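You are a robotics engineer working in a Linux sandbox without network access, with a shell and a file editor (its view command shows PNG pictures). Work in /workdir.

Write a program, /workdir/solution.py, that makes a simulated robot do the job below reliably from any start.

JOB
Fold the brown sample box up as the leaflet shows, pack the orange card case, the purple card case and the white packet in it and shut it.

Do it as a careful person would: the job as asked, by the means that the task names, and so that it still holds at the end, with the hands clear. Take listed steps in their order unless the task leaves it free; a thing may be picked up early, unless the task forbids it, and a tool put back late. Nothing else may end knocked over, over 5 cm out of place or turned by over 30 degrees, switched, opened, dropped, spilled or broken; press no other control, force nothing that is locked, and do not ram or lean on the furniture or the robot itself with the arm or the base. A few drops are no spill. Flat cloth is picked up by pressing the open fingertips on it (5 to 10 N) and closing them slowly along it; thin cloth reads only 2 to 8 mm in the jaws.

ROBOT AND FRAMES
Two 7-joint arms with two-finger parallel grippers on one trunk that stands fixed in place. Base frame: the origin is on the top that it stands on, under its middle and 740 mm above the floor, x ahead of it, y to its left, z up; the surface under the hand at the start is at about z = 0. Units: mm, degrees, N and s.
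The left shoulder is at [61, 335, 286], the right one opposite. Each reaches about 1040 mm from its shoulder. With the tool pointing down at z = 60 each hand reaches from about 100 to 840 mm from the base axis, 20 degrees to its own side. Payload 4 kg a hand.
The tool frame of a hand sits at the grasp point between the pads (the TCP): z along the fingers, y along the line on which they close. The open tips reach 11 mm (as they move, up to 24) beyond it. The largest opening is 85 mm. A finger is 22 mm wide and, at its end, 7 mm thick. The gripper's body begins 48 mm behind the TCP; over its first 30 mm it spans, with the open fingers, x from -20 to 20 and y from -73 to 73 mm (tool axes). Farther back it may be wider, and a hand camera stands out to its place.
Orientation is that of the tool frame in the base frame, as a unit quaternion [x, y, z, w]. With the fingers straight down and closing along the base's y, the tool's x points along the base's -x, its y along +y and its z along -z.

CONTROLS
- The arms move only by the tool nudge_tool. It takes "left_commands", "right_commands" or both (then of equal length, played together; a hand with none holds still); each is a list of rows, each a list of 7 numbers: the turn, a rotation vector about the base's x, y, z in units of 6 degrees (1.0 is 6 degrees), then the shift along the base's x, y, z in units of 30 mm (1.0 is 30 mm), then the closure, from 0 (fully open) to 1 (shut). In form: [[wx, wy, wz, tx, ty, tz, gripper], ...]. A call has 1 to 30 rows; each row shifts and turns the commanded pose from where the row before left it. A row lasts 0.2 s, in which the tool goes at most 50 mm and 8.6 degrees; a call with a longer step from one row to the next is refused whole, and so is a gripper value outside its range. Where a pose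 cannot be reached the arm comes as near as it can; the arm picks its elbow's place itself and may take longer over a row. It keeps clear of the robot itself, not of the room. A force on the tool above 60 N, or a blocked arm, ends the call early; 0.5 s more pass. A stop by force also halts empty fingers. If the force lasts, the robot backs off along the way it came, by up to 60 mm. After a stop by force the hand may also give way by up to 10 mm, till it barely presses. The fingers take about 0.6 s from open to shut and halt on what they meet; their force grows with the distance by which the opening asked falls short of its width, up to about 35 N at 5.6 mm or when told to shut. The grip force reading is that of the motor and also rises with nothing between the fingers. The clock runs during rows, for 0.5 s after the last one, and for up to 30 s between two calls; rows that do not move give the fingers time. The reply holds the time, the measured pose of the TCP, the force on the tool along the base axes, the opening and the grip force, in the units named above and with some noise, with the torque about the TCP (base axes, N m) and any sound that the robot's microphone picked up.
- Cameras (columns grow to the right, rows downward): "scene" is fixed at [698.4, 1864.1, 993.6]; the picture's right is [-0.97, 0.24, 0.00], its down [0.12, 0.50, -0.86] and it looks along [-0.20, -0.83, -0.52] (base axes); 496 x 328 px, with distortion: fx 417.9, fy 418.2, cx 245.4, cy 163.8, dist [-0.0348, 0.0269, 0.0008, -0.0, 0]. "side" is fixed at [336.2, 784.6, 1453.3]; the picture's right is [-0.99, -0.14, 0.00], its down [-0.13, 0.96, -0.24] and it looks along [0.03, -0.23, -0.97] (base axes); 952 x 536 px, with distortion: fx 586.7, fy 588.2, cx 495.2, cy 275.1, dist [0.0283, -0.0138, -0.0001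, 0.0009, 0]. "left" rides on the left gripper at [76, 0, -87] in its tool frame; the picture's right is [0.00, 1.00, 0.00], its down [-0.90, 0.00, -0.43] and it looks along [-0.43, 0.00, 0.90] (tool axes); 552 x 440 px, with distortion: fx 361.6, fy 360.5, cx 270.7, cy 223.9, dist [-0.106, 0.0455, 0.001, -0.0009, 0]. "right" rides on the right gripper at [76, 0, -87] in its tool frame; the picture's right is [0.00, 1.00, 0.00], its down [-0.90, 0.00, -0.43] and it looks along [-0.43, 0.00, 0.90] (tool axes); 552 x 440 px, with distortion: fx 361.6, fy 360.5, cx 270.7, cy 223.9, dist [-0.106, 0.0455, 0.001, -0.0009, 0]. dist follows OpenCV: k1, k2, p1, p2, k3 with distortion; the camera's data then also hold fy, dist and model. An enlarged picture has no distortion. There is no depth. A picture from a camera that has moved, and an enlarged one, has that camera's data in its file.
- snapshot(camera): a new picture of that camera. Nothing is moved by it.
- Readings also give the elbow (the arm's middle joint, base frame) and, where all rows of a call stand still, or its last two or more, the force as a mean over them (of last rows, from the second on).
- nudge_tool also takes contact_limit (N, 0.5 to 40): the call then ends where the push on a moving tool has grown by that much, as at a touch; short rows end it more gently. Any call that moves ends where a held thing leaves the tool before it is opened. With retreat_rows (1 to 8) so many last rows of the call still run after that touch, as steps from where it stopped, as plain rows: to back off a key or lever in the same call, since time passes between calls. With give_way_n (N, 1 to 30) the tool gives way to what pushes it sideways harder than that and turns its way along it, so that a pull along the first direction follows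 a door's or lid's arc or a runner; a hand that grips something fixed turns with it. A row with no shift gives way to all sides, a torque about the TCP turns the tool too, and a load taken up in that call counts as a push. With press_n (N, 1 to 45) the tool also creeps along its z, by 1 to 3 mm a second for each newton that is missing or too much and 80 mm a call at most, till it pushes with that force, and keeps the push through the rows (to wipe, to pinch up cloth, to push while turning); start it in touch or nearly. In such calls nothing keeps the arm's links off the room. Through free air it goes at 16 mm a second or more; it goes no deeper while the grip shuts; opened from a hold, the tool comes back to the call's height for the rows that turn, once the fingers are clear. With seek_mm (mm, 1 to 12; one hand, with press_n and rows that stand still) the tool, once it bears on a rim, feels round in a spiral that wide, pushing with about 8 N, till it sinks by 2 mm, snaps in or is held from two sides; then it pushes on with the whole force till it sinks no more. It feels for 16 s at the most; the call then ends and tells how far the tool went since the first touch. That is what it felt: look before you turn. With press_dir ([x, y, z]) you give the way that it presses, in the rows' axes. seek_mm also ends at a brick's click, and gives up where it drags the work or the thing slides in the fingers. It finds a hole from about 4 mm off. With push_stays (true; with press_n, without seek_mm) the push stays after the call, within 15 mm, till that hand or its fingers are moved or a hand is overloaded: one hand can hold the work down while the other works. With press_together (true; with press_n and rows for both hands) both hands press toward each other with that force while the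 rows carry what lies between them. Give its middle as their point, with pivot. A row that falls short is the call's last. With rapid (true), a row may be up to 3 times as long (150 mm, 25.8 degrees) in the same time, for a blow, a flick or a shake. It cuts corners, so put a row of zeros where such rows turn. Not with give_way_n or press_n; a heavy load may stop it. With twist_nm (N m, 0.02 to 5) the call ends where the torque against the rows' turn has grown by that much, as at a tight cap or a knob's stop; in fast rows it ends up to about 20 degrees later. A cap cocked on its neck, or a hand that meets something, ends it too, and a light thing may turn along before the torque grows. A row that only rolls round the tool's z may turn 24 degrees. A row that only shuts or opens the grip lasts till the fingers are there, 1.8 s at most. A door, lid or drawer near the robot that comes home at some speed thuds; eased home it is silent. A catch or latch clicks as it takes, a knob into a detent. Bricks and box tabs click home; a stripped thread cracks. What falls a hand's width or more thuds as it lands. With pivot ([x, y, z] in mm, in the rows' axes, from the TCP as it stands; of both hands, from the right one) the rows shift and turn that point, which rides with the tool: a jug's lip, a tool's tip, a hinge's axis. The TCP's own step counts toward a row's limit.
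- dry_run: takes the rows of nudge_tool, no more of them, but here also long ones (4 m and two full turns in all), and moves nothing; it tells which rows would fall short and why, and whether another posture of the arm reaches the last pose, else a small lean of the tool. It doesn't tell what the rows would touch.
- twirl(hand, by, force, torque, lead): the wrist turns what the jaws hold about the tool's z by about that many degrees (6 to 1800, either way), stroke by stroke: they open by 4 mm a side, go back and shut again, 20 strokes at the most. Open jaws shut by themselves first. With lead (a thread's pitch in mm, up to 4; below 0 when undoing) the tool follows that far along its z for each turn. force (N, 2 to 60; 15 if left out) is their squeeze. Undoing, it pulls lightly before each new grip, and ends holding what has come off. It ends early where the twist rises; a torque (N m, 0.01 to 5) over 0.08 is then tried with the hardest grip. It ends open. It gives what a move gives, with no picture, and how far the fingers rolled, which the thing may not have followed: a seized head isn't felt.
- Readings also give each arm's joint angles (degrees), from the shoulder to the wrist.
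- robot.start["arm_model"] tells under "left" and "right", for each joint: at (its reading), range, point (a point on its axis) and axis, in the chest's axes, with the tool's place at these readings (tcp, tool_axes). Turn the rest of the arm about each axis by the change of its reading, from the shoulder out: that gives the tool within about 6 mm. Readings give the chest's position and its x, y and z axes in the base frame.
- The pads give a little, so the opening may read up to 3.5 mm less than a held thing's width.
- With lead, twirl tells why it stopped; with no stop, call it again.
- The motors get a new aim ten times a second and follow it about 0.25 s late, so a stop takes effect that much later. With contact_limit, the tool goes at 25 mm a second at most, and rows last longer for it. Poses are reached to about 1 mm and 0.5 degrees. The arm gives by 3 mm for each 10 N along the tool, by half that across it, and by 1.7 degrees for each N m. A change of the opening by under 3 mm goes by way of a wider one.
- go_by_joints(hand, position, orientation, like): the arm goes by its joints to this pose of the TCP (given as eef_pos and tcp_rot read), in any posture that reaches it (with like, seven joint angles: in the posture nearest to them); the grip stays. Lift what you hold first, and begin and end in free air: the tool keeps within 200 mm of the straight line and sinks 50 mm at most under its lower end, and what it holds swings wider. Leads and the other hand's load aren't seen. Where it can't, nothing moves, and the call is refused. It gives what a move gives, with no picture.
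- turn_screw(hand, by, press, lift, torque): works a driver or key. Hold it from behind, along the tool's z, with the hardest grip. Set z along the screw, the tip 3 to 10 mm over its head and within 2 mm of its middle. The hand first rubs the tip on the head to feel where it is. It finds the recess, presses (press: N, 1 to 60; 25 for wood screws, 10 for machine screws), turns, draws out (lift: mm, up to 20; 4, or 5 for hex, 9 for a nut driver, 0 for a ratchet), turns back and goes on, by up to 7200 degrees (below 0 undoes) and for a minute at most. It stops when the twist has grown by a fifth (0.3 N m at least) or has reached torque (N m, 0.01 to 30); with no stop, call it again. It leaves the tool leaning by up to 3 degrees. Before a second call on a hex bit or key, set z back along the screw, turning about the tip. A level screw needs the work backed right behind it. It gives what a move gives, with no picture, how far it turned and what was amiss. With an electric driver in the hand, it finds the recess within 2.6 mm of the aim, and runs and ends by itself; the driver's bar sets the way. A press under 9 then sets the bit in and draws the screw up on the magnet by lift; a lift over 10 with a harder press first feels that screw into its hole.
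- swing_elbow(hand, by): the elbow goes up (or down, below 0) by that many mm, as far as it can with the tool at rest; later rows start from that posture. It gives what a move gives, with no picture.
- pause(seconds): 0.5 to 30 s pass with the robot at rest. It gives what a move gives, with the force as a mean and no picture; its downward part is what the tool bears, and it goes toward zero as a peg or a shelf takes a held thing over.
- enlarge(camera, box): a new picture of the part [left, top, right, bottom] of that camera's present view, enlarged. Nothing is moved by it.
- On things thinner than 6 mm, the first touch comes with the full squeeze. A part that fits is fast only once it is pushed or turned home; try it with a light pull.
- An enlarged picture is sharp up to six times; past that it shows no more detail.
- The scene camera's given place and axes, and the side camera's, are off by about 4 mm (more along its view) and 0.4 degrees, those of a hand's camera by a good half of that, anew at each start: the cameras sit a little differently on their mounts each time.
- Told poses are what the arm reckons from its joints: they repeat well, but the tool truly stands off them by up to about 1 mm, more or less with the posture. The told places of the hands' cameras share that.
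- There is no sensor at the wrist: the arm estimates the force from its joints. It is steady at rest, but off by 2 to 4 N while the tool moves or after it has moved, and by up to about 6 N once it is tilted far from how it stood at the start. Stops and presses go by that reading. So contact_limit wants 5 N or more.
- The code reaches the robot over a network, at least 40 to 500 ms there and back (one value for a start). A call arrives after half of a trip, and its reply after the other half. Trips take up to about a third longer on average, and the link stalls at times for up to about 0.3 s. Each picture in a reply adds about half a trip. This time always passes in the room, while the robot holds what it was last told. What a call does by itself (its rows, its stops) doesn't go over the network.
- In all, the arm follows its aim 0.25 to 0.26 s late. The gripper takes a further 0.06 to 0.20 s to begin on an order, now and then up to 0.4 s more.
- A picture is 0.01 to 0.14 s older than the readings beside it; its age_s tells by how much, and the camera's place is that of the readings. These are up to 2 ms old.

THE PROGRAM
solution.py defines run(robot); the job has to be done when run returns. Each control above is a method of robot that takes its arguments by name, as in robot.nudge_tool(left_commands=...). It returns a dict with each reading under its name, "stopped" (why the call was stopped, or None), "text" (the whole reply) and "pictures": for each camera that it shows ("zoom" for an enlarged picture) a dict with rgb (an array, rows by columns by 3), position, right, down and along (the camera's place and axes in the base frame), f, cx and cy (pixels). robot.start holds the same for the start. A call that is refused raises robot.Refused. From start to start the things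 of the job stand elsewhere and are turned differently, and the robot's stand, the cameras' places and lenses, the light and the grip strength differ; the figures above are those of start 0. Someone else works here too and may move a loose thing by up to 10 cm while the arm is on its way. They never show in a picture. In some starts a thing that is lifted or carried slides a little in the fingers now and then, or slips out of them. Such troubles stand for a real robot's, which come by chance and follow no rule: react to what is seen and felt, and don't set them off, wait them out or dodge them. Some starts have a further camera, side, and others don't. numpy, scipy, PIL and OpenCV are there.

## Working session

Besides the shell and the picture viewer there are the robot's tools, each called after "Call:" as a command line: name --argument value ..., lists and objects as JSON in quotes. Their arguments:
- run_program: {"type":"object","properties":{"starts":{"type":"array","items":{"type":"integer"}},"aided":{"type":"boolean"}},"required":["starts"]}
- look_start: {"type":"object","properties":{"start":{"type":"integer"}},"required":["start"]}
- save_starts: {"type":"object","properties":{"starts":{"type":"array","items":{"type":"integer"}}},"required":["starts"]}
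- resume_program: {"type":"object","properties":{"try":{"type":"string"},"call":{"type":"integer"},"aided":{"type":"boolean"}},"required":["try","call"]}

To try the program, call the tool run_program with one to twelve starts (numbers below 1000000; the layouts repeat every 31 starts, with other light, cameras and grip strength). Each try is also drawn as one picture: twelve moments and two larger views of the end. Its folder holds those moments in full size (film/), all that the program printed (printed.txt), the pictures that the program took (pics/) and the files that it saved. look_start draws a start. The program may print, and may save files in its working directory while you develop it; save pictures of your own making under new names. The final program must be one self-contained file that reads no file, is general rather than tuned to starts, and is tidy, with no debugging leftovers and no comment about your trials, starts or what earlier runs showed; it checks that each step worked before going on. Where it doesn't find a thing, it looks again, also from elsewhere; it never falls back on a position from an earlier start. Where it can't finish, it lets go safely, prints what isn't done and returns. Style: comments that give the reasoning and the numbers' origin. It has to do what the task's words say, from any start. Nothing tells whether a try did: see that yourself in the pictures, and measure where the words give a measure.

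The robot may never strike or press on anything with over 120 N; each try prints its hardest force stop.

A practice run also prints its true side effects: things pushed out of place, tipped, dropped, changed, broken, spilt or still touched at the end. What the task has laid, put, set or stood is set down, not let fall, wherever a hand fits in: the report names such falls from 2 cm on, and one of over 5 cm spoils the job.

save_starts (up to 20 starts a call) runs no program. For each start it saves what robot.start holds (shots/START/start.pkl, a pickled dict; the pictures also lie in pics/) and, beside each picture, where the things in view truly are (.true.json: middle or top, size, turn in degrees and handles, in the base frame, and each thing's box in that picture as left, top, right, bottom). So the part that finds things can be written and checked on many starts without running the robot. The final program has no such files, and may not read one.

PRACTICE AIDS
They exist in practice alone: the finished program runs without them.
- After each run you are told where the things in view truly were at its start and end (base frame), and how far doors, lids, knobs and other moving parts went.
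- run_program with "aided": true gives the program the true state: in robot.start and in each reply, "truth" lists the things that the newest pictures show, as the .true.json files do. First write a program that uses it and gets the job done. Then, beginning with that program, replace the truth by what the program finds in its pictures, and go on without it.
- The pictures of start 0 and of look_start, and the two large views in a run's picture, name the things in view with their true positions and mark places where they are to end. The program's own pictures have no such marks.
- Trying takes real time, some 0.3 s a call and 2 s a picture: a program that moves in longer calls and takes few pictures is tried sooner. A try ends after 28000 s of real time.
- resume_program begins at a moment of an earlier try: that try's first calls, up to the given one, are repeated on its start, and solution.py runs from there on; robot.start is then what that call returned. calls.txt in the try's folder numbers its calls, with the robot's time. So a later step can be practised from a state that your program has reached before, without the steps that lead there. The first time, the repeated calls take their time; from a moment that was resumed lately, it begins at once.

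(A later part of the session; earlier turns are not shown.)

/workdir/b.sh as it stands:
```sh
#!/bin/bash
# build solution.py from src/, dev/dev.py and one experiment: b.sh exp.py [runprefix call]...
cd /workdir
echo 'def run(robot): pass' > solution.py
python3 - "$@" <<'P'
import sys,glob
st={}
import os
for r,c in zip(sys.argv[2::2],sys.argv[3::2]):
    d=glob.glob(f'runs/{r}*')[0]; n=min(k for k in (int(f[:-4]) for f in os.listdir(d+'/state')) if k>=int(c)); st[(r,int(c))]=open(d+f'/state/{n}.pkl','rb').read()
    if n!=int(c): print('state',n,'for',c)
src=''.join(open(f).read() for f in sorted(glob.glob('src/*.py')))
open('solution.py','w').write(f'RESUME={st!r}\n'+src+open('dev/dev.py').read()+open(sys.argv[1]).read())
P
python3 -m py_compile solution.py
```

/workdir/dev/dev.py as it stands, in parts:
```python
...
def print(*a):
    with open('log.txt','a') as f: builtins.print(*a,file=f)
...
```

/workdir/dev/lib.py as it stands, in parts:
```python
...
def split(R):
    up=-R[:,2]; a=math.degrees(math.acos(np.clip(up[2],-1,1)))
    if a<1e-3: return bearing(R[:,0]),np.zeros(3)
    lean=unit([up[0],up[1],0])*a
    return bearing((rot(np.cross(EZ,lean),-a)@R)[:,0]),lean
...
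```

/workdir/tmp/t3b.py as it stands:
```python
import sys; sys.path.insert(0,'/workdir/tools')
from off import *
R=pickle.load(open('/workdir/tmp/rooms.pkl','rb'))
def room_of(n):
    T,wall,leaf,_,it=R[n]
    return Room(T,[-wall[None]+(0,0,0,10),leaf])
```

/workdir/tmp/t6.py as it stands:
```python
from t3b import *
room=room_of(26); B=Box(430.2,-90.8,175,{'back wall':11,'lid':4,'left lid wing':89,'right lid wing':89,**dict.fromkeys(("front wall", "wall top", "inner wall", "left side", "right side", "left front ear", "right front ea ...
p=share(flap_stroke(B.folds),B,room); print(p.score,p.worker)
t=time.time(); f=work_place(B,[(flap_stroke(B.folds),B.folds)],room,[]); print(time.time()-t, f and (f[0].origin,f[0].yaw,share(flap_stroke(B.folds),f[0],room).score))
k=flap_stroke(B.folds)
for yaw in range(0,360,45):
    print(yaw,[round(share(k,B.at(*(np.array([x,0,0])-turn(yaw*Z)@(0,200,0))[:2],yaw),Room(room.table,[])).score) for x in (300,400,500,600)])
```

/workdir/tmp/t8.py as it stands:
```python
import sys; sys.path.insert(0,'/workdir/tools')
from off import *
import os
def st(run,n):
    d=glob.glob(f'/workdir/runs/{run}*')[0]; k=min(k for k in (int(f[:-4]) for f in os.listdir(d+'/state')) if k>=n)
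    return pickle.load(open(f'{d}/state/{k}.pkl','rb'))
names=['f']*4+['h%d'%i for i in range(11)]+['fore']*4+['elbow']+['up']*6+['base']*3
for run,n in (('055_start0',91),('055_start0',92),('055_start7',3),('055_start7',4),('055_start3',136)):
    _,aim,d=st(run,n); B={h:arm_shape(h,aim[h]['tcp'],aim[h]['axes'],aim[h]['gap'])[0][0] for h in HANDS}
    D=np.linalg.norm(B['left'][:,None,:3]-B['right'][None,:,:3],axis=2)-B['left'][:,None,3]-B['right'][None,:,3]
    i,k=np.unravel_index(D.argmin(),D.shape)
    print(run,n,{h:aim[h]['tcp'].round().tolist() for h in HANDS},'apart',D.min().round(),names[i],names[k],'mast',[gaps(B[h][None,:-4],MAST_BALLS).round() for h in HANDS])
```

View /workdir/runs/106_start358/film.png

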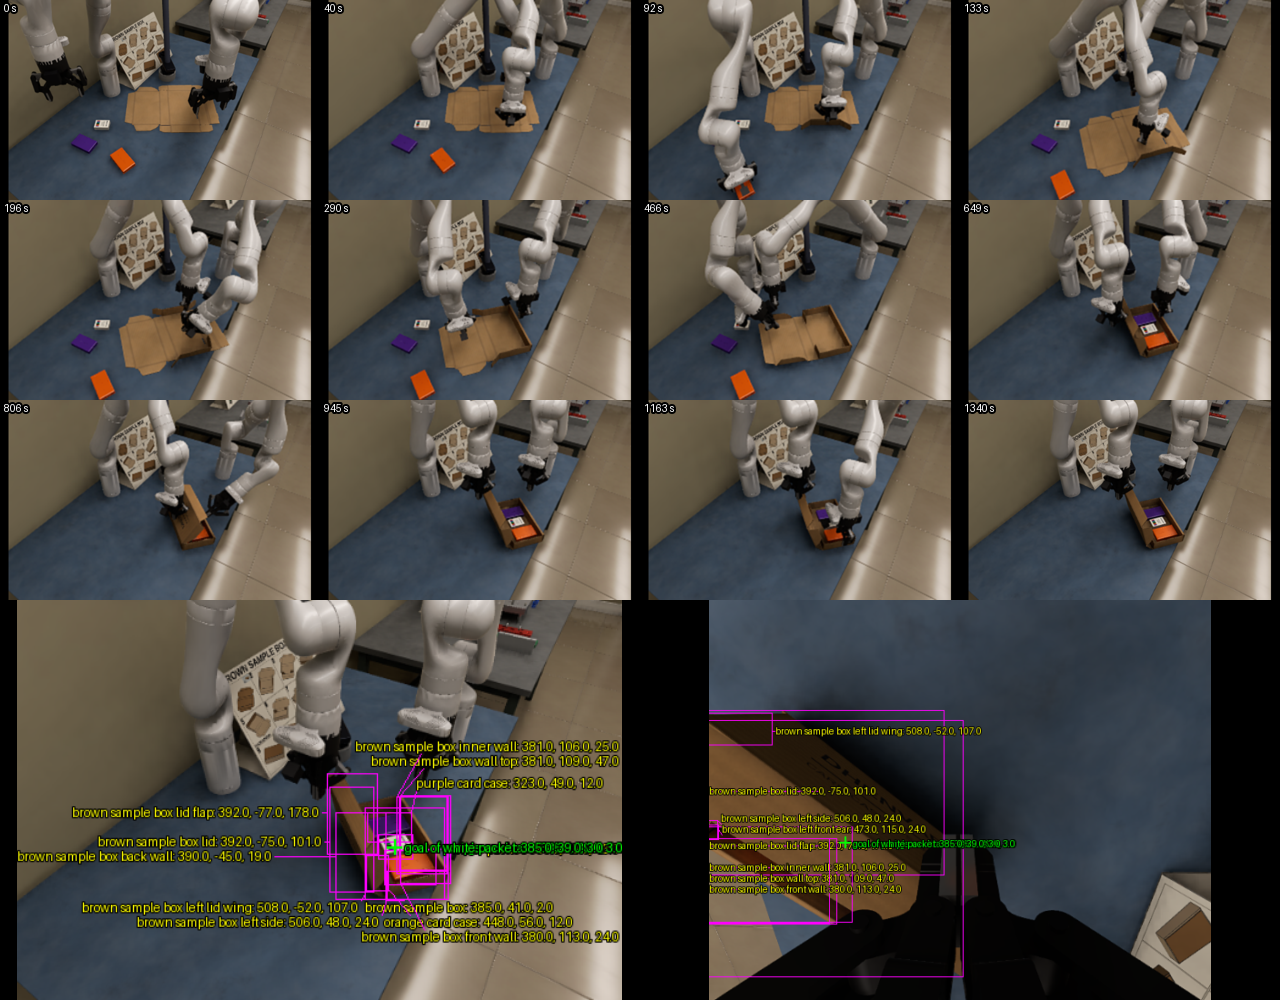

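```bash
cd /workdir && cat tmp/sheet2.py; cat tmp/sheet3.py; for s in 354 358 367; do echo == $s; awk '{if($4=="nudge_tool"){n++; if(n==11)printf "%s ", $0"|"} else n=0} END{print ""}' runs/106_start$s/calls.txt | cut -c1-900; ls runs/106_start$s/pics | grep png | sort -n | tail -75 | tr '\n' ' '; done; cat dev/t6.py
```

```text
import sys,glob,os
from PIL import Image, ImageDraw
d=sys.argv[1]; a,b=int(sys.argv[2]),int(sys.argv[3]); kinds=sys.argv[4].split(',') if len(sys.argv)>4 else None
fs=[f for f in sorted(glob.glob(d+'/pics/*.png')) if a<=int(os.path.basename(f).split('_')[0])<=b and (not kinds or any(k in os.path.basename(f) for k in kinds))]
W,H=400,270
cols=4; rows=(len(fs)+cols-1)//cols
S=Image.new('RGB',(W*cols,H*rows))
for i,f in enumerate(fs):
    im=Image.open(f).convert('RGB'); im.thumbnail((W,H))
    ImageDraw.Draw(im).text((2,2),os.path.basename(f),fill=(255,255,0))
    S.paste(im,(W*(i%cols),H*(i//cols)))
S.save('tmp/sheet.png')
import sys,os
from PIL import Image, ImageDraw
fs=sys.argv[2:]; cols=int(sys.argv[1])
W,H=1500//cols,int(1500//cols*.72)
rows=(len(fs)+cols-1)//cols
S=Image.new('RGB',(W*cols,H*rows))
for i,f in enumerate(fs):
    im=Image.open(f).convert('RGB'); s=min(W/im.width,H/im.height); im=im.resize((int(im.width*s),int(im.height*s)),Image.LANCZOS)
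    ImageDraw.Draw(im).text((2,2),f[-28:],fill=(255,255,0))
    S.paste(im,(W*(i%cols),H*(i//cols)))
S.save('tmp/sheet.png')
== 354
382 649.8 s nudge_tool| 417 728.0 s nudge_tool| 453 811.6 s nudge_tool| 488 890.5 s nudge_tool| 533 981.5 s nudge_tool| 569 1063.3 s nudge_tool| 604 1139.0 s nudge_tool| 640 1219.5 s nudge_tool| 
541_right.png 542_left.png 543_zoom.png 548_zoom.png 549_right.png 550_left.png 551_zoom.png 558_zoom.png 559_right.png 560_left.png 561_zoom.png 564_zoom.png 565_right.png 566_left.png 567_zoom.png 571_zoom.png 572_right.png 573_left.png 574_zoom.png 586_zoom.png 587_right.png 588_left.png 589_zoom.png 596_zoom.png 597_right.png 598_left.png 599_zoom.png 603_zoom.png 604_right.png 605_left.png 606_zoom.png 608_zoom.png 609_right.png 610_left.png 611_zoom.png 624_zoom.png 625_right.png 626_left.png 627_zoom.png 632_zoom.png 633_right.png 634_left.png 635_zoom.png 639_zoom.png 640_right.png 641_left.png 642_zoom.png 645_zoom.png 646_right.png 647_left.png 648_zoom.png 661_zoom.png 662_right.png 663_left.png 664_zoom.png 670_zoom.png 671_right.png 672_left.png 673_zoom.png 677_zoom.png 678_right.png 679_left.png 680_zoom.png 682_zoom.png 683_right.png 684_left.png 685_zoom.png 699_zoom.png 700_right.png 701_left.png 702_zoom.png 709_zoom.png 710_right.png 711_left.png 712_zoom.png == 358
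366 642.3 s nudge_tool| 420 750.7 s nudge_tool| 467 841.2 s nudge_tool| 514 932.1 s nudge_tool| 573 1037.6 s nudge_tool| 620 1126.4 s nudge_tool| 673 1224.1 s nudge_tool| 722 1314.0 s nudge_tool| 
637_right.png 638_left.png 639_zoom.png 641_zoom.png 642_right.png 643_left.png 644_zoom.png 649_zoom.png 650_right.png 651_left.png 652_zoom.png 656_zoom.png 657_right.png 658_left.png 659_zoom.png 661_zoom.png 662_right.png 663_left.png 664_zoom.png 677_zoom.png 678_right.png 679_left.png 680_zoom.png 685_zoom.png 686_right.png 687_left.png 688_zoom.png 690_zoom.png 691_right.png 692_left.png 693_zoom.png 698_zoom.png 699_right.png 700_left.png 702_zoom.png 711_zoom.png 712_right.png 713_left.png 714_zoom.png 716_zoom.png 717_right.png 718_left.png 719_zoom.png 732_zoom.png 733_right.png 734_left.png 735_zoom.png 740_zoom.png 741_right.png 742_left.png 743_zoom.png 745_zoom.png 746_right.png 747_left.png 748_zoom.png 753_zoom.png 754_right.png 755_left.png 756_zoom.png 761_zoom.png 762_right.png 763_left.png 764_zoom.png 766_zoom.png 767_right.png 768_left.png 769_zoom.png 782_zoom.png 783_right.png 784_left.png 785_zoom.png 790_zoom.png 791_right.png 792_left.png 793_zoom.png == 367
424 712.0 s nudge_tool| 461 800.1 s nudge_tool| 575 1008.7 s nudge_tool| 623 1102.6 s nudge_tool| 671 1192.3 s nudge_tool| 
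644_right.png 645_left.png 646_zoom.png 651_zoom.png 652_right.png 653_left.png 654_zoom.png 658_zoom.png 659_right.png 660_left.png 661_zoom.png 663_zoom.png 664_right.png 665_left.png 666_zoom.png 679_zoom.png 680_right.png 681_left.png 682_zoom.png 686_zoom.png 687_right.png 688_left.png 689_zoom.png 691_zoom.png 692_right.png 693_left.png 694_zoom.png 700_zoom.png 701_right.png 702_left.png 703_zoom.png 707_zoom.png 708_right.png 709_left.png 710_zoom.png 713_zoom.png 714_right.png 715_left.png 716_zoom.png 729_zoom.png 730_right.png 731_left.png 732_zoom.png 736_zoom.png 737_right.png 738_left.png 739_zoom.png 742_zoom.png 743_right.png 744_left.png 745_zoom.png 750_zoom.png 751_right.png 752_left.png 753_zoom.png 756_zoom.png 757_right.png 758_left.png 759_zoom.png 761_zoom.png 762_right.png 763_left.png 764_zoom.png 767_zoom.png 768_right.png 769_left.png 770_zoom.png 775_zoom.png 776_right.png 777_left.png 778_zoom.png 781_zoom.png 782_right.png 783_left.png 784_zoom.png LIMIT=1500; K=10
def fresh(robot):
    robot.start['pictures']={}
    for c in('scene','right','left','side'):
        try: robot.start['pictures'][c]=robot.snapshot(camera=c)['pictures'][c]
        except robot.Refused: pass
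    j=Job(robot)
    T={}
    for c in robot.start['pictures']: T.update(truth(j,c))
    j.box=true_box(j,None,Box(0,0,0,{**SQUARED,'left back ear':89,'right back ear':89,'left lid wing':87,'right lid wing':87,'lid flap':50,'back wall':9,'lid':3}),T)
    print('true',{SH[k]:round(v,1) for k,v in j.box.folds.items() if k in SH},j.box.origin,j.box.yaw)
    j.items={}
    views=[j.eyes.view(c,p) for c,p in j.eyes.whole.items()]
    j.room,sure=find_room([v for v in views if v.camera not in HANDS]); print('room',sure)
    return j
def main(robot):
    j=fresh(robot); H=j.hands; Job.settle=lambda j,u:None
    j.look(); show(j,'as left')
    stroke,plan=j.prepare(closing_duet)
    print('seen',{SH[k]:round(float(v),1) for k,v in j.box.folds.items() if k in SH},'rows',[len(l) for l in plan.legs],'first',j.box.local(plan.legs[0][0].placed(j.box).tip).round(1),'elbow',H.reply['left_elbow'])
    show(j,'ready','side')
    for n,(hand,leg) in enumerate(zip(itertools.cycle((plan.worker,OTHER[plan.worker])),plan.legs)):
        if hand!=plan.worker: j.held=None
        way=[p.placed(j.box) for p in leg]; k=int(K) if n==0 else 100
        for i in range(0,len(way),k):
            r=H.follow(hand,way[i:i+k]); truth(j,'side'); print('   ',H.reply[hand+'_elbow'],H.reply[hand+'_joint angles'])
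            show(j,f'leg {n} row {i+k}/{len(way)} {r} aim {r1(leg[i:i+k][-1].tip)}')
    show(j,'end','side')
```

```bash
cd /workdir && for s in 354:382 358:366 367:424; do st=${s%:*}; c=${s#*:}; echo == $st; sed -n "$((c-22)),$((c+14))p" runs/106_start$st/calls.txt | awk '{printf "%s:%s:%s ", $1,$2,substr($4,1,5)}'; echo; done; python3 - <<'P'
import glob,os,json
for st in (354,358,367):
    R=f'/workdir/runs/106_start{st}'
    calls=[l.split() for l in open(R+'/calls.txt')]
    shots=[int(c[0]) for c in calls if c[3] in('snapshot','enlarge')]
    fs=sorted((f for f in glob.glob(R+'/pics/*.png') if not os.path.basename(f).startswith('000')),key=lambda f:int(os.path.basename(f).split('_')[0]))
    print(st,len(shots),len(fs))
    c0={354:382,358:366,367:424}[st]
    print([(c,os.path.basename(f)) for c,f in zip(shots,fs) if c0-30<c<c0+70])
P
grep -n "def perform" -A75 solution.py; grep -n "^def lowered" -B22 -A8 solution.py
```

```text
== 354
360:596.5:enlar 361:599.9:nudge 362:602.1:nudge 363:602.4:enlar 364:602.8:snaps 365:603.3:snaps 366:603.8:enlar 367:606.3:nudge 368:606.6:enlar 369:607.1:snaps 370:607.5:snaps 371:608.0:enlar 372:615.1:nudge 373:622.0:nudge 374:628.8:nudge 375:629.8:nudge 376:632.6:nudge 377:633.8:nudge 378:636.1:nudge 379:639.5:nudge 380:641.8:nudge 381:643.1:nudge 382:649.8:nudge 383:651.9:nudge 384:658.2:nudge 385:658.5:enlar 386:658.9:snaps 387:659.4:snaps 388:659.9:enlar 389:666.6:nudge 390:668.3:nudge 391:668.6:enlar 392:669.0:snaps 393:669.5:snaps 394:669.9:enlar 395:679.5:nudge 396:681.7:nudge 
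== 358
344:587.0:nudge 345:589.7:nudge 346:590.1:enlar 347:590.7:snaps 348:591.3:snaps 349:591.9:enlar 350:594.5:nudge 351:595.6:nudge 352:596.0:enlar 353:596.5:snaps 354:597.0:snaps 355:597.6:enlar 356:604.9:nudge 357:611.8:nudge 358:618.5:nudge 359:621.3:nudge 360:622.6:nudge 361:625.1:nudge 362:628.6:nudge 363:631.1:nudge 364:633.3:nudge 365:640.0:nudge 366:642.3:nudge 367:648.6:nudge 368:649.0:enlar 369:649.5:snaps 370:650.1:snaps 371:650.7:enlar 372:658.1:nudge 373:660.1:swing 374:661.8:nudge 375:662.2:enlar 376:662.8:snaps 377:663.3:snaps 378:663.9:enlar 379:675.9:nudge 380:677.2:swing 
== 367
402:652.7:enlar 403:658.7:nudge 404:661.4:nudge 405:661.7:enlar 406:662.2:snaps 407:662.8:snaps 408:663.4:enlar 409:666.0:nudge 410:666.4:enlar 411:666.9:snaps 412:667.5:snaps 413:668.1:enlar 414:675.4:nudge 415:682.2:nudge 416:688.8:nudge 417:691.6:nudge 418:693.0:nudge 419:695.4:nudge 420:699.0:nudge 421:701.4:nudge 422:702.9:nudge 423:709.6:nudge 424:712.0:nudge 425:718.2:nudge 426:718.6:enlar 427:719.2:snaps 428:719.7:snaps 429:720.3:enlar 430:727.0:nudge 431:729.3:swing 432:731.1:nudge 433:731.5:enlar 434:732.1:snaps 435:732.8:snaps 436:733.3:enlar 437:743.0:nudge 438:745.7:swing 
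354 344 344
[(357, '400_zoom.png'), (358, '401_right.png'), (359, '402_left.png'), (360, '403_zoom.png'), (363, '406_zoom.png'), (364, '407_right.png'), (365, '408_left.png'), (366, '409_zoom.png'), (368, '411_zoom.png'), (369, '412_right.png'), (370, '414_left.png'), (371, '415_zoom.png'), (385, '430_zoom.png'), (386, '431_right.png'), (387, '432_left.png'), (388, '433_zoom.png'), (391, '436_zoom.png'), (392, '437_right.png'), (393, '438_left.png'), (394, '439_zoom.png'), (397, '443_zoom.png'), (398, '444_right.png'), (399, '445_left.png'), (400, '446_zoom.png'), (403, '449_zoom.png'), (404, '450_right.png'), (405, '451_left.png'), (406, '452_zoom.png'), (419, '466_zoom.png'), (420, '467_right.png'), (421, '468_left.png'), (422, '469_zoom.png'), (427, '475_zoom.png'), (428, '476_right.png'), (429, '477_left.png'), (430, '478_zoom.png'), (433, '481_zoom.png'), (434, '482_right.png'), (435, '483_left.png'), (436, '484_zoom.png'), (439, '487_zoom.png'), (440, '488_right.png'), (441, '489_left.png'), (442, '490_zoom.png')]
358 392 392
[(340, '384_zoom.png'), (341, '385_right.png'), (342, '386_left.png'), (343, '387_zoom.png'), (346, '390_zoom.png'), (347, '391_right.png'), (348, '392_left.png'), (349, '393_zoom.png'), (352, '396_zoom.png'), (353, '397_right.png'), (354, '398_left.png'), (355, '399_zoom.png'), (368, '414_zoom.png'), (369, '415_right.png'), (370, '416_left.png'), (371, '417_zoom.png'), (375, '421_zoom.png'), (376, '422_right.png'), (377, '423_left.png'), (378, '424_zoom.png'), (381, '427_zoom.png'), (382, '428_right.png'), (383, '429_left.png'), (384, '430_zoom.png'), (389, '436_zoom.png'), (390, '437_right.png'), (391, '438_left.png'), (392, '439_zoom.png'), (400, '447_zoom.png'), (401, '448_right.png'), (402, '449_left.png'), (403, '450_zoom.png'), (406, '453_zoom.png'),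 (407, '454_right.png'), (408, '455_left.png'), (409, '456_zoom.png'), (421, '469_zoom.png'), (422, '470_right.png'), (423, '471_left.png'), (424, '472_zoom.png'), (428, '477_zoom.png'), (429, '478_right.png'), (430, '479_left.png'), (431, '480_zoom.png'), (433, '482_zoom.png'), (434, '483_right.png'), (435, '484_left.png')]
367 412 412
[(395, '440_zoom.png'), (399, '444_zoom.png'), (400, '445_right.png'), (401, '446_left.png'), (402, '447_zoom.png'), (405, '451_zoom.png'), (406, '452_right.png'), (407, '453_left.png'), (408, '454_zoom.png'), (410, '456_zoom.png'), (411, '457_right.png'), (412, '458_left.png'), (413, '459_zoom.png'), (426, '473_zoom.png'), (427, '474_right.png'), (428, '475_left.png'), (429, '476_zoom.png'), (433, '480_zoom.png'), (434, '481_right.png'), (435, '482_left.png'), (436, '483_zoom.png'), (442, '490_zoom.png'), (443, '491_right.png'), (444, '492_left.png'), (445, '493_zoom.png'), (447, '495_zoom.png'), (448, '496_right.png'), (449, '497_left.png'), (450, '498_zoom.png'), (462, '511_zoom.png'), (463, '512_right.png'), (464, '513_left.png'), (465, '514_zoom.png'), (469, '518_zoom.png'), (470, '519_right.png'), (471, '520_left.png'), (472, '521_zoom.png'), (474, '523_zoom.png'), (475, '524_right.png'), (476, '525_left.png'), (477, '527_zoom.png'), (482, '532_zoom.png'), (483, '533_right.png'), (484, '534_left.png'), (485, '535_zoom.png'), (489, '539_zoom.png'), (490, '540_right.png'), (491, '541_left.png'), (492, '542_zoom.png')]
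2254:    def perform(self, step, higher=0.0):
2255-        """Does a step's stroke, as far as it will go, and returns it."""
2256-        stroke, plan = self.prepare(step)
2257-        box = Frame(*self.box.origin[:2], self.box.yaw, higher)
2258-        for hand, leg in zip(itertools.cycle((plan.worker, OTHER[plan.worker])), plan.legs):
2259-            if hand != plan.worker:
2260-                self.held = None
2261-            if self.hands.follow(hand, [pose.placed(box) for pose in leg]):
2262-                self.back_off(hand)
2263-                break
2264-        return stroke
2265-
2266-    def back_off(self, hand):
2267-        """After a stop: the hand goes up along its fingers, and the hold, which a stop ends, is given up."""
2268-        pose = self.hands.aim[hand]
2269-        free = pose.shifted(-15 * pose.axes[:, 2]).opened(pose.gap)
2270-        self.hands.follow(hand, linked([(pose, 0), (free, 5), (free.shifted(25 * Z).lifted_to(HOVER + 25), 15)])[1:])
2271-        if self.held:
2272-            self.hands.resume(self.held[0])
2273-            self.let_go()
2274-
2275-    def fold_up(self):
2276-        """The leaflet's steps up to the open box. The side with more room goes first."""
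2277-        if not self.step:
2278-            side, _ = first_move(self.box, self.room, [step(self.box.folds) for step in STEPS[:2]])
2279-            giver = min(HANDS, key=lambda hand: sum(np.linalg.norm(item.origin - SHOULDER[hand]) ** 2 for item in self.items.values()))
2280-            self.itinerary = Itinerary(self.room, [STEPS[side], STEPS[1 - side], *STEPS[2:]], giver)
2281-        for step in self.itinerary.steps[self.step:]:
2282-            # The card is 3 mm thick and the hand's height is known to 1 mm, so further tries vary it.
2283-            # Folds are seen to a few degrees only, so each asks a little less than the one before.
2284-            for tries, higher in enumerate((0.0, -1.0, 1.0, 0.0, 3.0)):
2285-                stroke = self.perform(step, higher)
2286-                unchanged = {name: stroke.folds[name] for name in stroke.leaves}
2287-                if not stroke.clicks:
2288-                    self.look(stroke.leaves, unchanged)
2289-                elif self.hands.clicks < stroke.clicks:
2290-                    self.look(unchanged, stroke.leaves)
2291-                else:                    # tabs that are home tell more than a picture
2292-                    self.box = self.box.folded(stroke.leaves)
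2293-                    self.look()
2294-                if stroke.done(self.box.folds, self.hands.clicks, 1.5 * tries):
2295-                    break
2296-            else:
2297-                raise Trouble(f"the {stroke.name} would not fold")
2298-            self.step += 1
2299-
2300-    def loose(self):
2301-        """The items that are not in the box."""
2302-        return [item for item in self.items.values() if not packed(item, self.box)]
2303-
2304-    def approach(self, plan):
2305-        """Takes the open hand over the item; returns False where this carry has no way."""
2306-        if not plan.has_way(self.hands.aim[plan.hand], self.room, self.cloud(plan.item.name)):
2307-            return False
2308-        try:
2309-            self.travel(plan.hand, plan.wide(plan.item).lifted_to(HOVER), [plan.grip.placed(item) for item in (plan.item, plan.target)])
2310-        except Trouble:
2311-            return False
2312-        return True
2313-
2314-    def carry(self, carries):
2315-        """One try at the first of these carries that has a way. Returns it, or None if none has."""
2316-        self.let_go()
2317-        plan = next(filter(self.approach, itertools.islice(carries, 12)), None)
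2318-        if plan is None:
2319-            return None
2320-        hands, hand, grip, name, box = self.hands, plan.hand, plan.grip, plan.item.name, self.box
2321-        self.look()
2322-        if moved(plan.item, self.items[name], 50) > 20:
2323-            return plan
2324-        item = self.items[name]
2325-        wide = plan.wide(item)
2326-        stop = hands.follow(hand, linked([(hands.aim[hand], 0), (wide.lifted_to(35), 25), (wide, 9), (wide, 9)])[1:])
2327-        stop = stop or hands.follow(hand, [wide.opened(0)] * 4)
2328-        try:
2329-            if not stop and abs(hands.measured(hand).gap - grip.gap) < 6:
1647-    return Stroke(name, folds, ways, holds, braced(32, s * X), [{name: 90}], {name: 89}, {name: 85})
1648-
1649-
1650-def flap_stroke(folds):
1651-    """The box has no catch: the flap's spring against the inner wall is what keeps the lid down.
1652-    So it is bent no further than tucking it in takes, and comes to rest near 50 degrees."""
1653-    ways = flap_ways(np.array([0, FLAP_CREASE, 0]), Y, FLAP, 330, 17, folds["lid flap"], 106, 8.25)
1654-    holds = [(x, y, CARD) for x in (-15, 0, 15) for y in (132, 150)]
1655-    return Stroke("lid flap", folds, ways, holds, braced(36, Y), [{"lid flap": 90}], {"lid flap": 51}, {"lid flap": 38})
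1656-
1657-
1658-def behind_lid(wall, lid, radius, axes):
1659-    """The fingers pushing the lid on: with their flank on its end, or on the flap if that is met
1660-    first, while it leans back over them; then with their rim on its outer face."""
1661-    box = Box(0, 0, 0, {"back wall": wall, "lid": lid})
1662-    upright = bearing(-axes[1:, 2])
1663-    end, spot = box.on_panel("lid", [(0, FLAP_CREASE + 1), (0, LID_CREASE + radius)], 0)
1664-    flap = max(0.0, FLAP * sin(upright - 68 - (wall + lid) / 2)) * Y
1665-    point = end + flap + min(LID - radius, end[2] - 8) * axes[:, 2] if wall + lid < upright else spot
1666-    return facing_pose(point, -Y, axes, 300 / max(radius, 25) * box.placing("lid")[0][:, 2])
1667-
1668-
1669:def lowered(folds):
1670-    """The lid's angle at which the flap is taken in hand; it is lower already on a second try."""
1671-    return np.clip(folds["lid"] + 16, 63, 70)
1672-
1673-
1674-def raising_legs(folds, camera, lean):
1675-    """One hand's part in shutting the box: it raises the back wall, brings the lid over, and then
1676-    pins it beside its crease: lightly while the flap is bent against the lid's spring, then hard
1677-    enough to take that spring away. Till the wall stands, the fingers go slowly and keep to the lid's end.
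```

```bash
cd /workdir && a=runs/106_start354/pics; b=runs/106_start358/pics; c=runs/106_start367/pics; python3 tmp/sheet3.py 5 $a/409_zoom.png $a/430_zoom.png $a/431_right.png $a/432_left.png $a/433_zoom.png $b/393_zoom.png $b/414_zoom.png $b/415_right.png $b/416_left.png $b/417_zoom.png $c/454_zoom.png $c/473_zoom.png $c/474_right.png $c/475_left.png $c/476_zoom.png
```

```text
(no output)
```

View /workdir/tmp/sheet.png

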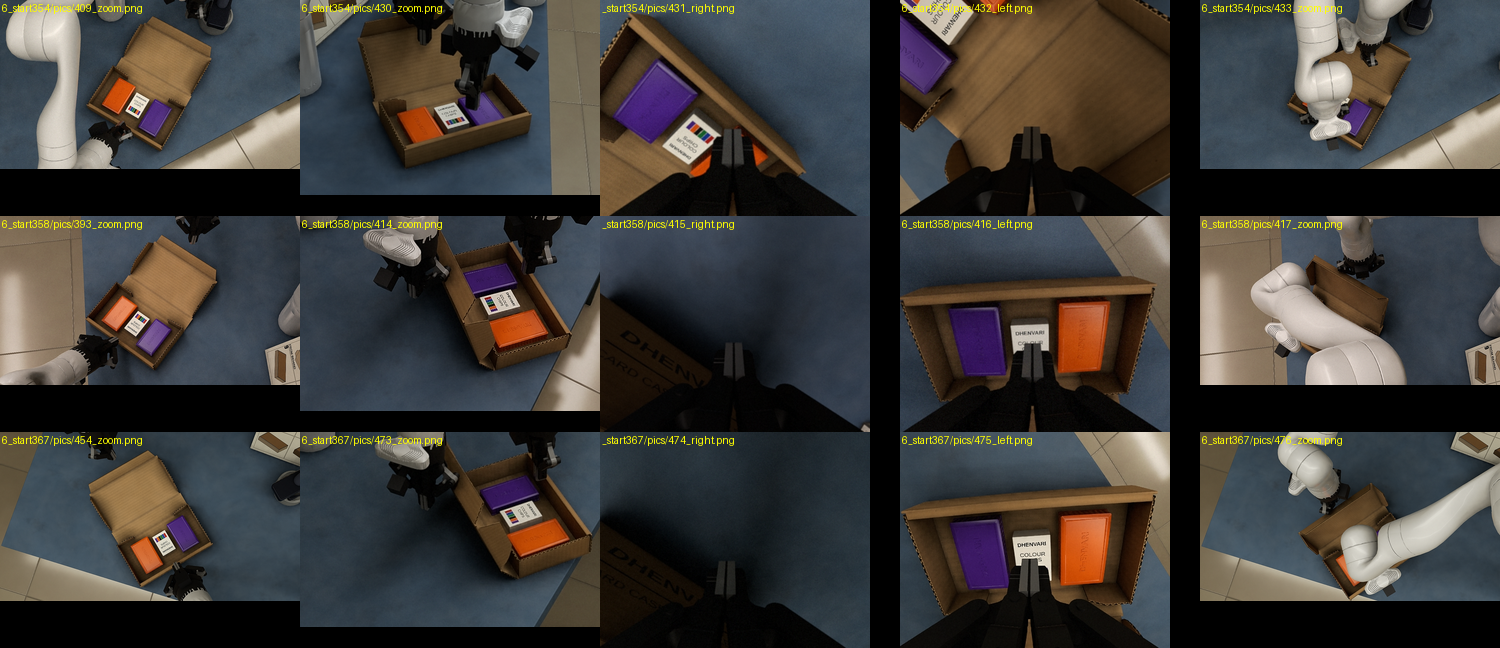

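```bash
cd /workdir && sed -e 's/k=int(K) if n==0 else 100/k=20 if n==0 else 5 if n in (2,5,7,9) else 100/' -e "s/; print('   ',H.reply\[hand+'_elbow'\],H.reply\[hand+'_joint angles'\])//" dev/t6.py > dev/t8.py && sed -i "s/    show(j,'ready','side')/    print('worker',plan.worker,'axes',[r1(l[0].axes[:,0]) for l in plan.legs[:2]],r1(plan.legs[0][0].axes[:,2])); show(j,'ready','side')/" dev/t8.py && ./b.sh dev/t8.py; for d in runs/09[1-9]_start{13,44,106,17,48,110,141,26,119} runs/08*_start{13,44,106,17,48,110,141,26,119}; do [ -d $d ] && echo $d $(tail -c 300 $d/printed.txt | tr '\n' ' ' | cut -c1-300); done
```

```text
runs/092_start106
runs/092_start110
runs/093_start110
runs/094_start110
runs/095_start110
runs/099_start141
runs/099_start119
runs/084_start13
runs/085_start13
runs/086_start13
runs/087_start13
runs/088_start13
runs/089_start13
```

Call:
resume_program --try "106_start358" --call 349 --aided true

```text
start 358: the program ran to its end; ended at 690 s after 76 calls; force stops 0; side effects: samples flap is still touched; picture: runs/107_start358/film.png
truly, at the start (base frame, mm): brown sample box middle [257.0, 14.0, 2.0], turned 168.0 degrees; orange card case middle [498.0, -320.0, 9.0], turned -63.0 degrees; brown sample box inside top [257.0, 12.0, 3.0], turned 168.0 degrees; purple card case middle [380.0, -473.0, 9.0], turned 141.0 degrees; white packet middle [295.0, -392.0, 10.0], turned -14.0 degrees; brown sample box left side middle [398.0, -17.0, 2.0], turned to 0.0 degrees (shut 90.0, open 0.0); brown sample box left front ear middle [418.0, 78.0, 2.0], turned to -0.0 degrees (shut 90.0, open 0.0); brown sample box left back ear middle [378.0, -108.0, 2.0], turned to 0.0 degrees (shut 90.0, open 0.0); brown sample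 box left lid wing middle [348.0, -196.0, 2.0], turned to 0.0 degrees (shut 90.0, open 0.0); brown sample box front wall middle [277.0, 106.0, 2.0], turned to -0.0 degrees (shut 90.0, open 0.0); brown sample box wall top middle [283.0, 131.0, 2.0], turned to -0.0 degrees (shut 90.0, open 0.0); brown sample box inner wall middle [288.0, 156.0, 2.0], turned to -0.0 degrees (shut 90.0, open 0.0); brown sample box back wall middle [237.0, -78.0, 2.0], turned to -0.0 degrees (shut 90.0, open 0.0)
truly, at the end (base frame, mm): brown sample box middle [417.0, -1.0, 2.0], turned -175.0 degrees; orange card case middle [480.0, 2.0, 12.0], turned 5.0 degrees; brown sample box inside top [417.0, -3.0, 3.0], turned -175.0 degrees; purple card case middle [353.0, -9.0, 12.0], turned -176.0 degrees; white packet middle [417.0, -9.0, 13.0], turned 4.0 degrees; brown sample box lid middle [426.0, -118.0, 102.0], turned to 22.2 degrees (shut 90.0, open 0.0); brown sample box lid flap middle [427.0, -124.0, 180.0], turned to 54.1 degrees (shut 90.0, open 0.0); brown sample box wall top middle [411.0, 67.0, 47.0], turned to 84.3 degrees (shut 90.0, open 0.0); brown sample box inner wall middle [412.0, 63.0, 25.0], turned to 94.8 degrees (shut 90.0, open 0.0); brown sample box front wall middle [411.0, 70.0, 24.0], turned to 89.4 degrees (shut 90.0, open 0.0); brown sample box right lid wing middle [304.0, -113.0, 109.0], turned to 74.4 degrees (shut 90.0, open 0.0); brown sample box back wall middle [424.0, -87.0, 20.0], turned to 52.5 degrees (shut 90.0, open 0.0); brown sample box left lid wing middle [542.0, -93.0, 109.0], turned to 88.3 degrees (shut 90.0, open 0.0); brown sample box left side middle [538.0, 8.0, 24.0], turned to 89.8 degrees (shut 90.0, open 0.0); brown sample box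 right side middle [295.0, -11.0, 24.0], turned to 88.9 degrees (shut 90.0, open 0.0); brown sample box right back ear middle [326.0, -76.0, 24.0], turned to 93.1 degrees (shut 90.0, open 0.0)
truly, parts that move: brown sample box left side turns from 90 (shut) to 0 (open) degrees: 0 at the start, 0 to 147.8 on the way, 89.8 at the end; brown sample box left front ear turns from 90 (shut) to 0 (open) degrees: -0 at the start, -34.3 to 131.2 on the way, 89.6 at the end; brown sample box left back ear turns from 90 (shut) to 0 (open) degrees: 0 at the start, -34.3 to 142.2 on the way, 90.2 at the end; brown sample box left lid wing turns from 90 (shut) to 0 (open) degrees: 0 at the start, 0 to 88.4 on the way, 88.3 at the end; brown sample box front wall turns from 90 (shut) to 0 (open) degrees: -0 at the start, -0 to 90.6 on the way, 89.4 at the end; brown sample box wall top turns from 90 (shut) to 0 (open) degrees: -0 at the start, -0 to 87.4 on the way, 84.3 at the end; brown sample box inner wall turns from 90 (shut) to 0 (open) degrees: -0 at the start, -0 to 106.4 on the way, 94.8 at the end; brown sample box back wall turns from 90 (shut) to 0 (open) degrees: -0 at the start, -0.8 to 91.4 on the way, 52.5 at the end
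```

```bash
cd /workdir; cut -c1-330 runs/107_start358/printed.txt
```

```text
(no output)
```

```bash
cd /workdir && ls runs/107_start358 | head -20; cat runs/107_start358/*.txt | grep -v "^[0-9]* [0-9.]* s" | cut -c1-330; grep -n "def print\|def show" -A8 dev/dev.py | head -40
```

```text
calls.txt
film
film.png
log.txt
looks
pics
printed.txt
solution.py
start.pkl
state
true {'FW': 89.4, 'WT': 87.3, 'IW': 91.8, 'BW': 9, 'LID': 0.0, 'FL': 51.7, 'LS': 89.9, 'LFE': 89.6, 'LBE': 89, 'LW': 88.4, 'RS': 91.6, 'RFE': 90.0, 'RBE': 92.8, 'RW': 87.9} [418.24558116 -29.85944382   0.        ] -177.6094517244998
room True
[8] look t=592 d[-0.8, -0.2] -0.3 box [419.0, -29.6] y-177.9 FW=90 WT=90 IW=90 BW=10 FL=51 LS=90 LFE=90 LBE=88 LW=88 RS=90 RFE=90 RBE=92 RW=87 cpu 0
[8] as left d[0.8, 0.2] 0.3 WT=87 IW=92 BW=0 LBE=0 RS=92 RBE=0 | l [0.5, -72.8, 74.9] f[-2, 1, -1] | r [0.0, 283.4, 98.8] f[1, 0, -1]
[8] == step 0
[14] look t=604 d[-0.1, 0.0] 0.0 box [419.1, -29.6] y-177.9 WT=90 BW=10 LBE=88 RBE=91 cpu 0
[20] look t=610 d[-0.1, 0.3] -0.0 box [419.3, -29.9] y-177.9  f[1, -7, 27] cpu 0
[20]    plan lid 28 worker right cam 136 hold [0, -72, 48] z[0.0, 0.67, -0.74] cpu 1
seen {'FW': 90.2, 'WT': 90.0, 'IW': 90.0, 'BW': 9.7, 'LID': 0.1, 'FL': 51.1, 'LS': 89.7, 'LFE': 90.0, 'LBE': 88.1, 'LW': 87.6, 'RS': 90.4, 'RFE': 90.0, 'RBE': 91.4, 'RW': 87.1} rows [89, 10, 2, 8, 13, 7, 3, 29, 7, 27] first [  0.  283.2 100. ] elbow [340.0, 280.0, 596.0]
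worker right axes [[-1, 1, 0], [0, -1, -1]] [0, 0, -1]
[21] ready t=610 box [418.4, -30.4] y-177.9 FW=91 WT=87 IW=92 FL=52 LS=90 LFE=90 LW=88 RS=92 RBE=93 RW=88 | l [1.2, -73.1, 45.9] f[1, -7, 27] | r [0.1, 282.9, 99.9] f[1, 1, -2]
[23] leg 0 row 20/89 None aim [0, 237, 67] d[0.9, 0.5] -0.0 BW=24 LID=5 FL=68 RBE=0 | l [1.1, -72.8, 45.8] f[0, -7, 27] | r [-0.3, 240.1, 69.9] f[3, 10, 2]
[25] leg 0 row 40/89 None aim [0, 157, 144] d[0.7, 0.7] -0.0 BW=58 LID=11 FL=52 | l [1.1, -72.8, 45.7] f[0, -7, 26] | r [1.0, 155.2, 144.5] f[1, 2, -2]
[27] leg 0 row 60/89 None aim [0, 56, 158] d[0.7, 0.9] 0.1 BW=91 LID=14 | l [1.0, -72.7, 45.6] f[0, -6, 26] | r [0.9, 54.7, 157.8] f[2, 3, 0]
[29] leg 0 row 80/89 None aim [0, 9, 117] d[0.7, 1.3] 0.1 LID=42 | l [0.8, -72.4, 45.4] f[0, -6, 25] | r [0.2, 8.7, 123.2] f[4, 5, 15]
[31] leg 0 row 100/89 None aim [0, 25, 82] d[0.3, 1.4] 0.3 LS=0 LBE=107 RS=0 RBE=106 RW=78 | l [0.7, -72.5, 45.4] f[-1, -6, 25] | r [-6.0, 26.8, 101.1] f[1, 12, 36]
[33] leg 1 row 100/10 None aim [0, -96, 125] d[0.4, 0.8] 0.2 FW=89 LS=90 LFE=0 RBE=108 RW=76 | l [0.5, -95.0, 125.3] f[-1, 1, -3] | r [-6.0, 26.7, 100.6] f[1, 12, 37]
[35] leg 2 row 5/2 None aim [0, 21, 76] d[0.4, 0.8] 0.2  | l [0.5, -95.5, 125.6] f[0, 1, -3] | r [-6.0, 26.2, 99.9] f[4, 19, 50]
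[37] leg 3 row 100/8 None aim [0, -81, 89] d[0.3, 0.1] 0.3 WT=85 IW=94 LS=0 LFE=90 LBE=108 RBE=109 RW=74 | l [-0.1, -79.2, 89.1] f[1, 1, -2] | r [-6.3, 25.8, 99.9] f[3, 18, 49]
[39] leg 4 row 100/13 None aim [0, 76, 52] d[0.2, -11.6] 0.7 WT=84 BW=86 LID=28 LBE=90 RBE=93 | l [-0.0, -79.4, 89.1] f[2, 0, -3] | r [1.9, 76.2, 49.7] f[2, 0, -1]
[41] leg 5 row 5/7 None aim [0, -71, 75] d[0.2, -11.6] 0.7  | l [-0.1, -68.6, 74.8] f[1, 1, -2] | r [1.7, 76.1, 49.7] f[1, 0, 0]
[43] leg 5 row 10/7 None aim [0, -66, 72] d[0.2, -11.6] 0.7  | l [1.0, -63.0, 71.8] f[-1, 1, -1] | r [1.7, 76.1, 49.7] f[0, 0, 0]
[45] leg 6 row 100/3 None aim [0, 76, 52] d[0.5, -12.6] 0.7 BW=84 LID=32 | l [1.0, -63.2, 71.9] f[-1, 1, -2] | r [5.4, 78.0, 41.2] f[0, 2, 0]
[47] leg 7 row 5/29 None aim [0, -68, 61] d[0.1, -13.2] 0.7  | l [0.3, -65.2, 61.0] f[0, 1, 0] | r [4.6, 77.7, 41.8] f[1, 2, 0]
[49] leg 7 row 10/29 None aim [0, -70, 48] d[0.1, -13.6] 0.8 LS=90 LW=0 | l [0.1, -66.7, 48.1] f[-1, 1, 0] | r [4.6, 77.7, 41.9] f[1, 2, 1]
[51] leg 7 row 15/29 None aim [0, -81, 48] d[1.3, -27.6] 2.4 BW=78 LID=30 | l [0.7, -80.6, 47.9] f[-1, 1, -2] | r [4.4, 77.6, 41.5] f[0, 1, 1]
[53] leg 7 row 20/29 None aim [0, -71, 94] d[1.2, -28.6] 2.4 LS=0 LW=88 | l [0.3, -70.3, 94.6] f[0, 0, -2] | r [4.4, 77.6, 41.3] f[0, 1, 0]
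[55] leg 7 row 25/29 None aim [0, -47, 80] d[1.2, -28.6] 2.4  | l [0.4, -46.9, 80.7] f[1, 1, -1] | r [4.4, 77.7, 41.3] f[0, 1, 0]
[57] leg 7 row 30/29 None aim [0, -47, 66] d[1.2, -28.6] 2.4 FL=55 | l [-0.4, -46.3, 67.1] f[1, -1, -1] | r [4.4, 77.7, 41.3] f[0, 2, 0]
[59] leg 8 row 100/7 None aim [0, 146, 102] d[1.2, -28.7] 2.6 FL=57 LS=90 LBE=0 RS=89 RBE=0 | l [-0.3, -46.1, 66.5] f[1, 0, -1] | r [0.5, 145.6, 103.3] f[2, 0, 0]
[61] leg 9 row 5/27 None aim [0, -47, 56] d[1.2, -28.7] 2.6 BW=68 LID=34 FL=84 LBE=90 RW=0 | l [-0.5, -46.0, 58.3] f[0, -1, 2] | r [0.2, 145.2, 103.0] f[0, 0, 0]
[63] leg 9 row 10/27 None aim [0, -47, 53] d[1.2, -28.5] 2.4 BW=62 LID=38 FL=98 LW=0 RBE=93 | l [-0.4, -45.8, 54.7] f[-2, 0, 1] | r [0.2, 145.2, 103.0] f[0, 0, 0]
[65] leg 9 row 15/27 None aim [0, -68, 51] d[1.2, -28.5] 2.4 BW=69 FL=93 LW=88 RBE=0 | l [0.5, -66.9, 52.2] f[3, 0, 2] | r [0.1, 145.2, 103.0] f[0, 0, 0]
[67] leg 9 row 20/27 None aim [0, -68, 49] d[1.2, -28.5] 2.4 BW=52 LID=22 FL=54 LBE=0 RW=74 | l [4.1, -70.2, 39.5] f[-1, 2, 0] | r [0.2, 145.3, 103.0] f[0, 1, 0]
[69] leg 9 row 25/27 None aim [0, -68, 67] d[1.2, -28.5] 2.4  | l [0.3, -67.4, 68.3] f[1, 1, -1] | r [0.2, 145.2, 103.1] f[0, 0, 0]
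[71] leg 9 row 30/27 None aim [0, -68, 99] d[1.2, -28.5] 2.4  | l [0.3, -67.8, 99.3] f[0, 0, -1] | r [0.2, 145.2, 103.0] f[0, 1, 0]
[72] end t=688 box [417.0, -1.4] y-175.4 FW=89 WT=84 IW=95 BW=52 LID=22 FL=54 LS=90 LFE=90 LW=88 RS=89 RW=74 | l [0.3, -67.8, 99.3] f[0, 0, -1] | r [0.2, 145.2, 103.0] f[0, 1, 0]
4:def print(*a):
5-    with open('log.txt','a') as f: builtins.print(*a,file=f)
6-SH={'left side':'LS','right side':'RS','left front ear':'LFE','right front ear':'RFE','left back ear':'LBE','right back ear':'RBE','front wall':'FW','wall top':'WT','inner wall':'IW','back wall':'BW','lid':'LID','left lid wing':'LW','right lid wing':'RW','lid flap':'FL'}
7-LAST={}; NCALL=[0]; JOB=[None]; PICT={}
8-_call=Hands.call
9-def call(self,name,**k):
10-    if name not in('snapshot','enlarge'): save_state()
11-    NCALL[0]+=1
12-    r=_call(self,name,**k)
--
75:def show(j,tag,cam=None,hands=HANDS):
76-    B=true_box(j,cam); H=j.hands
77-    o=f"[{NCALL[0]}] {tag}"+(f" t={H.reply['clock']:.0f}" if cam else '')
78-    if B:
79-        o+=(f" box {B.origin[:2].round(1).tolist()} y{B.yaw:.1f}" if cam else f" d{j.box.local(B.origin)[:2].round(1).tolist()} {wrap(B.yaw-j.box.yaw):.1f}")+(f" TILT{B.tilt}" if B.tilt else '')+' '+' '.join(f'{SH[k]}={v:.0f}' for k,v in B.folds.items() if (abs(v)>=1.5 if cam else abs(v-LAST.get(k,0))>=.7))
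80-        LAST.update(B.folds)
81-    F=j.box
82-    for h in hands:
83-        m=H.measured(h)
```

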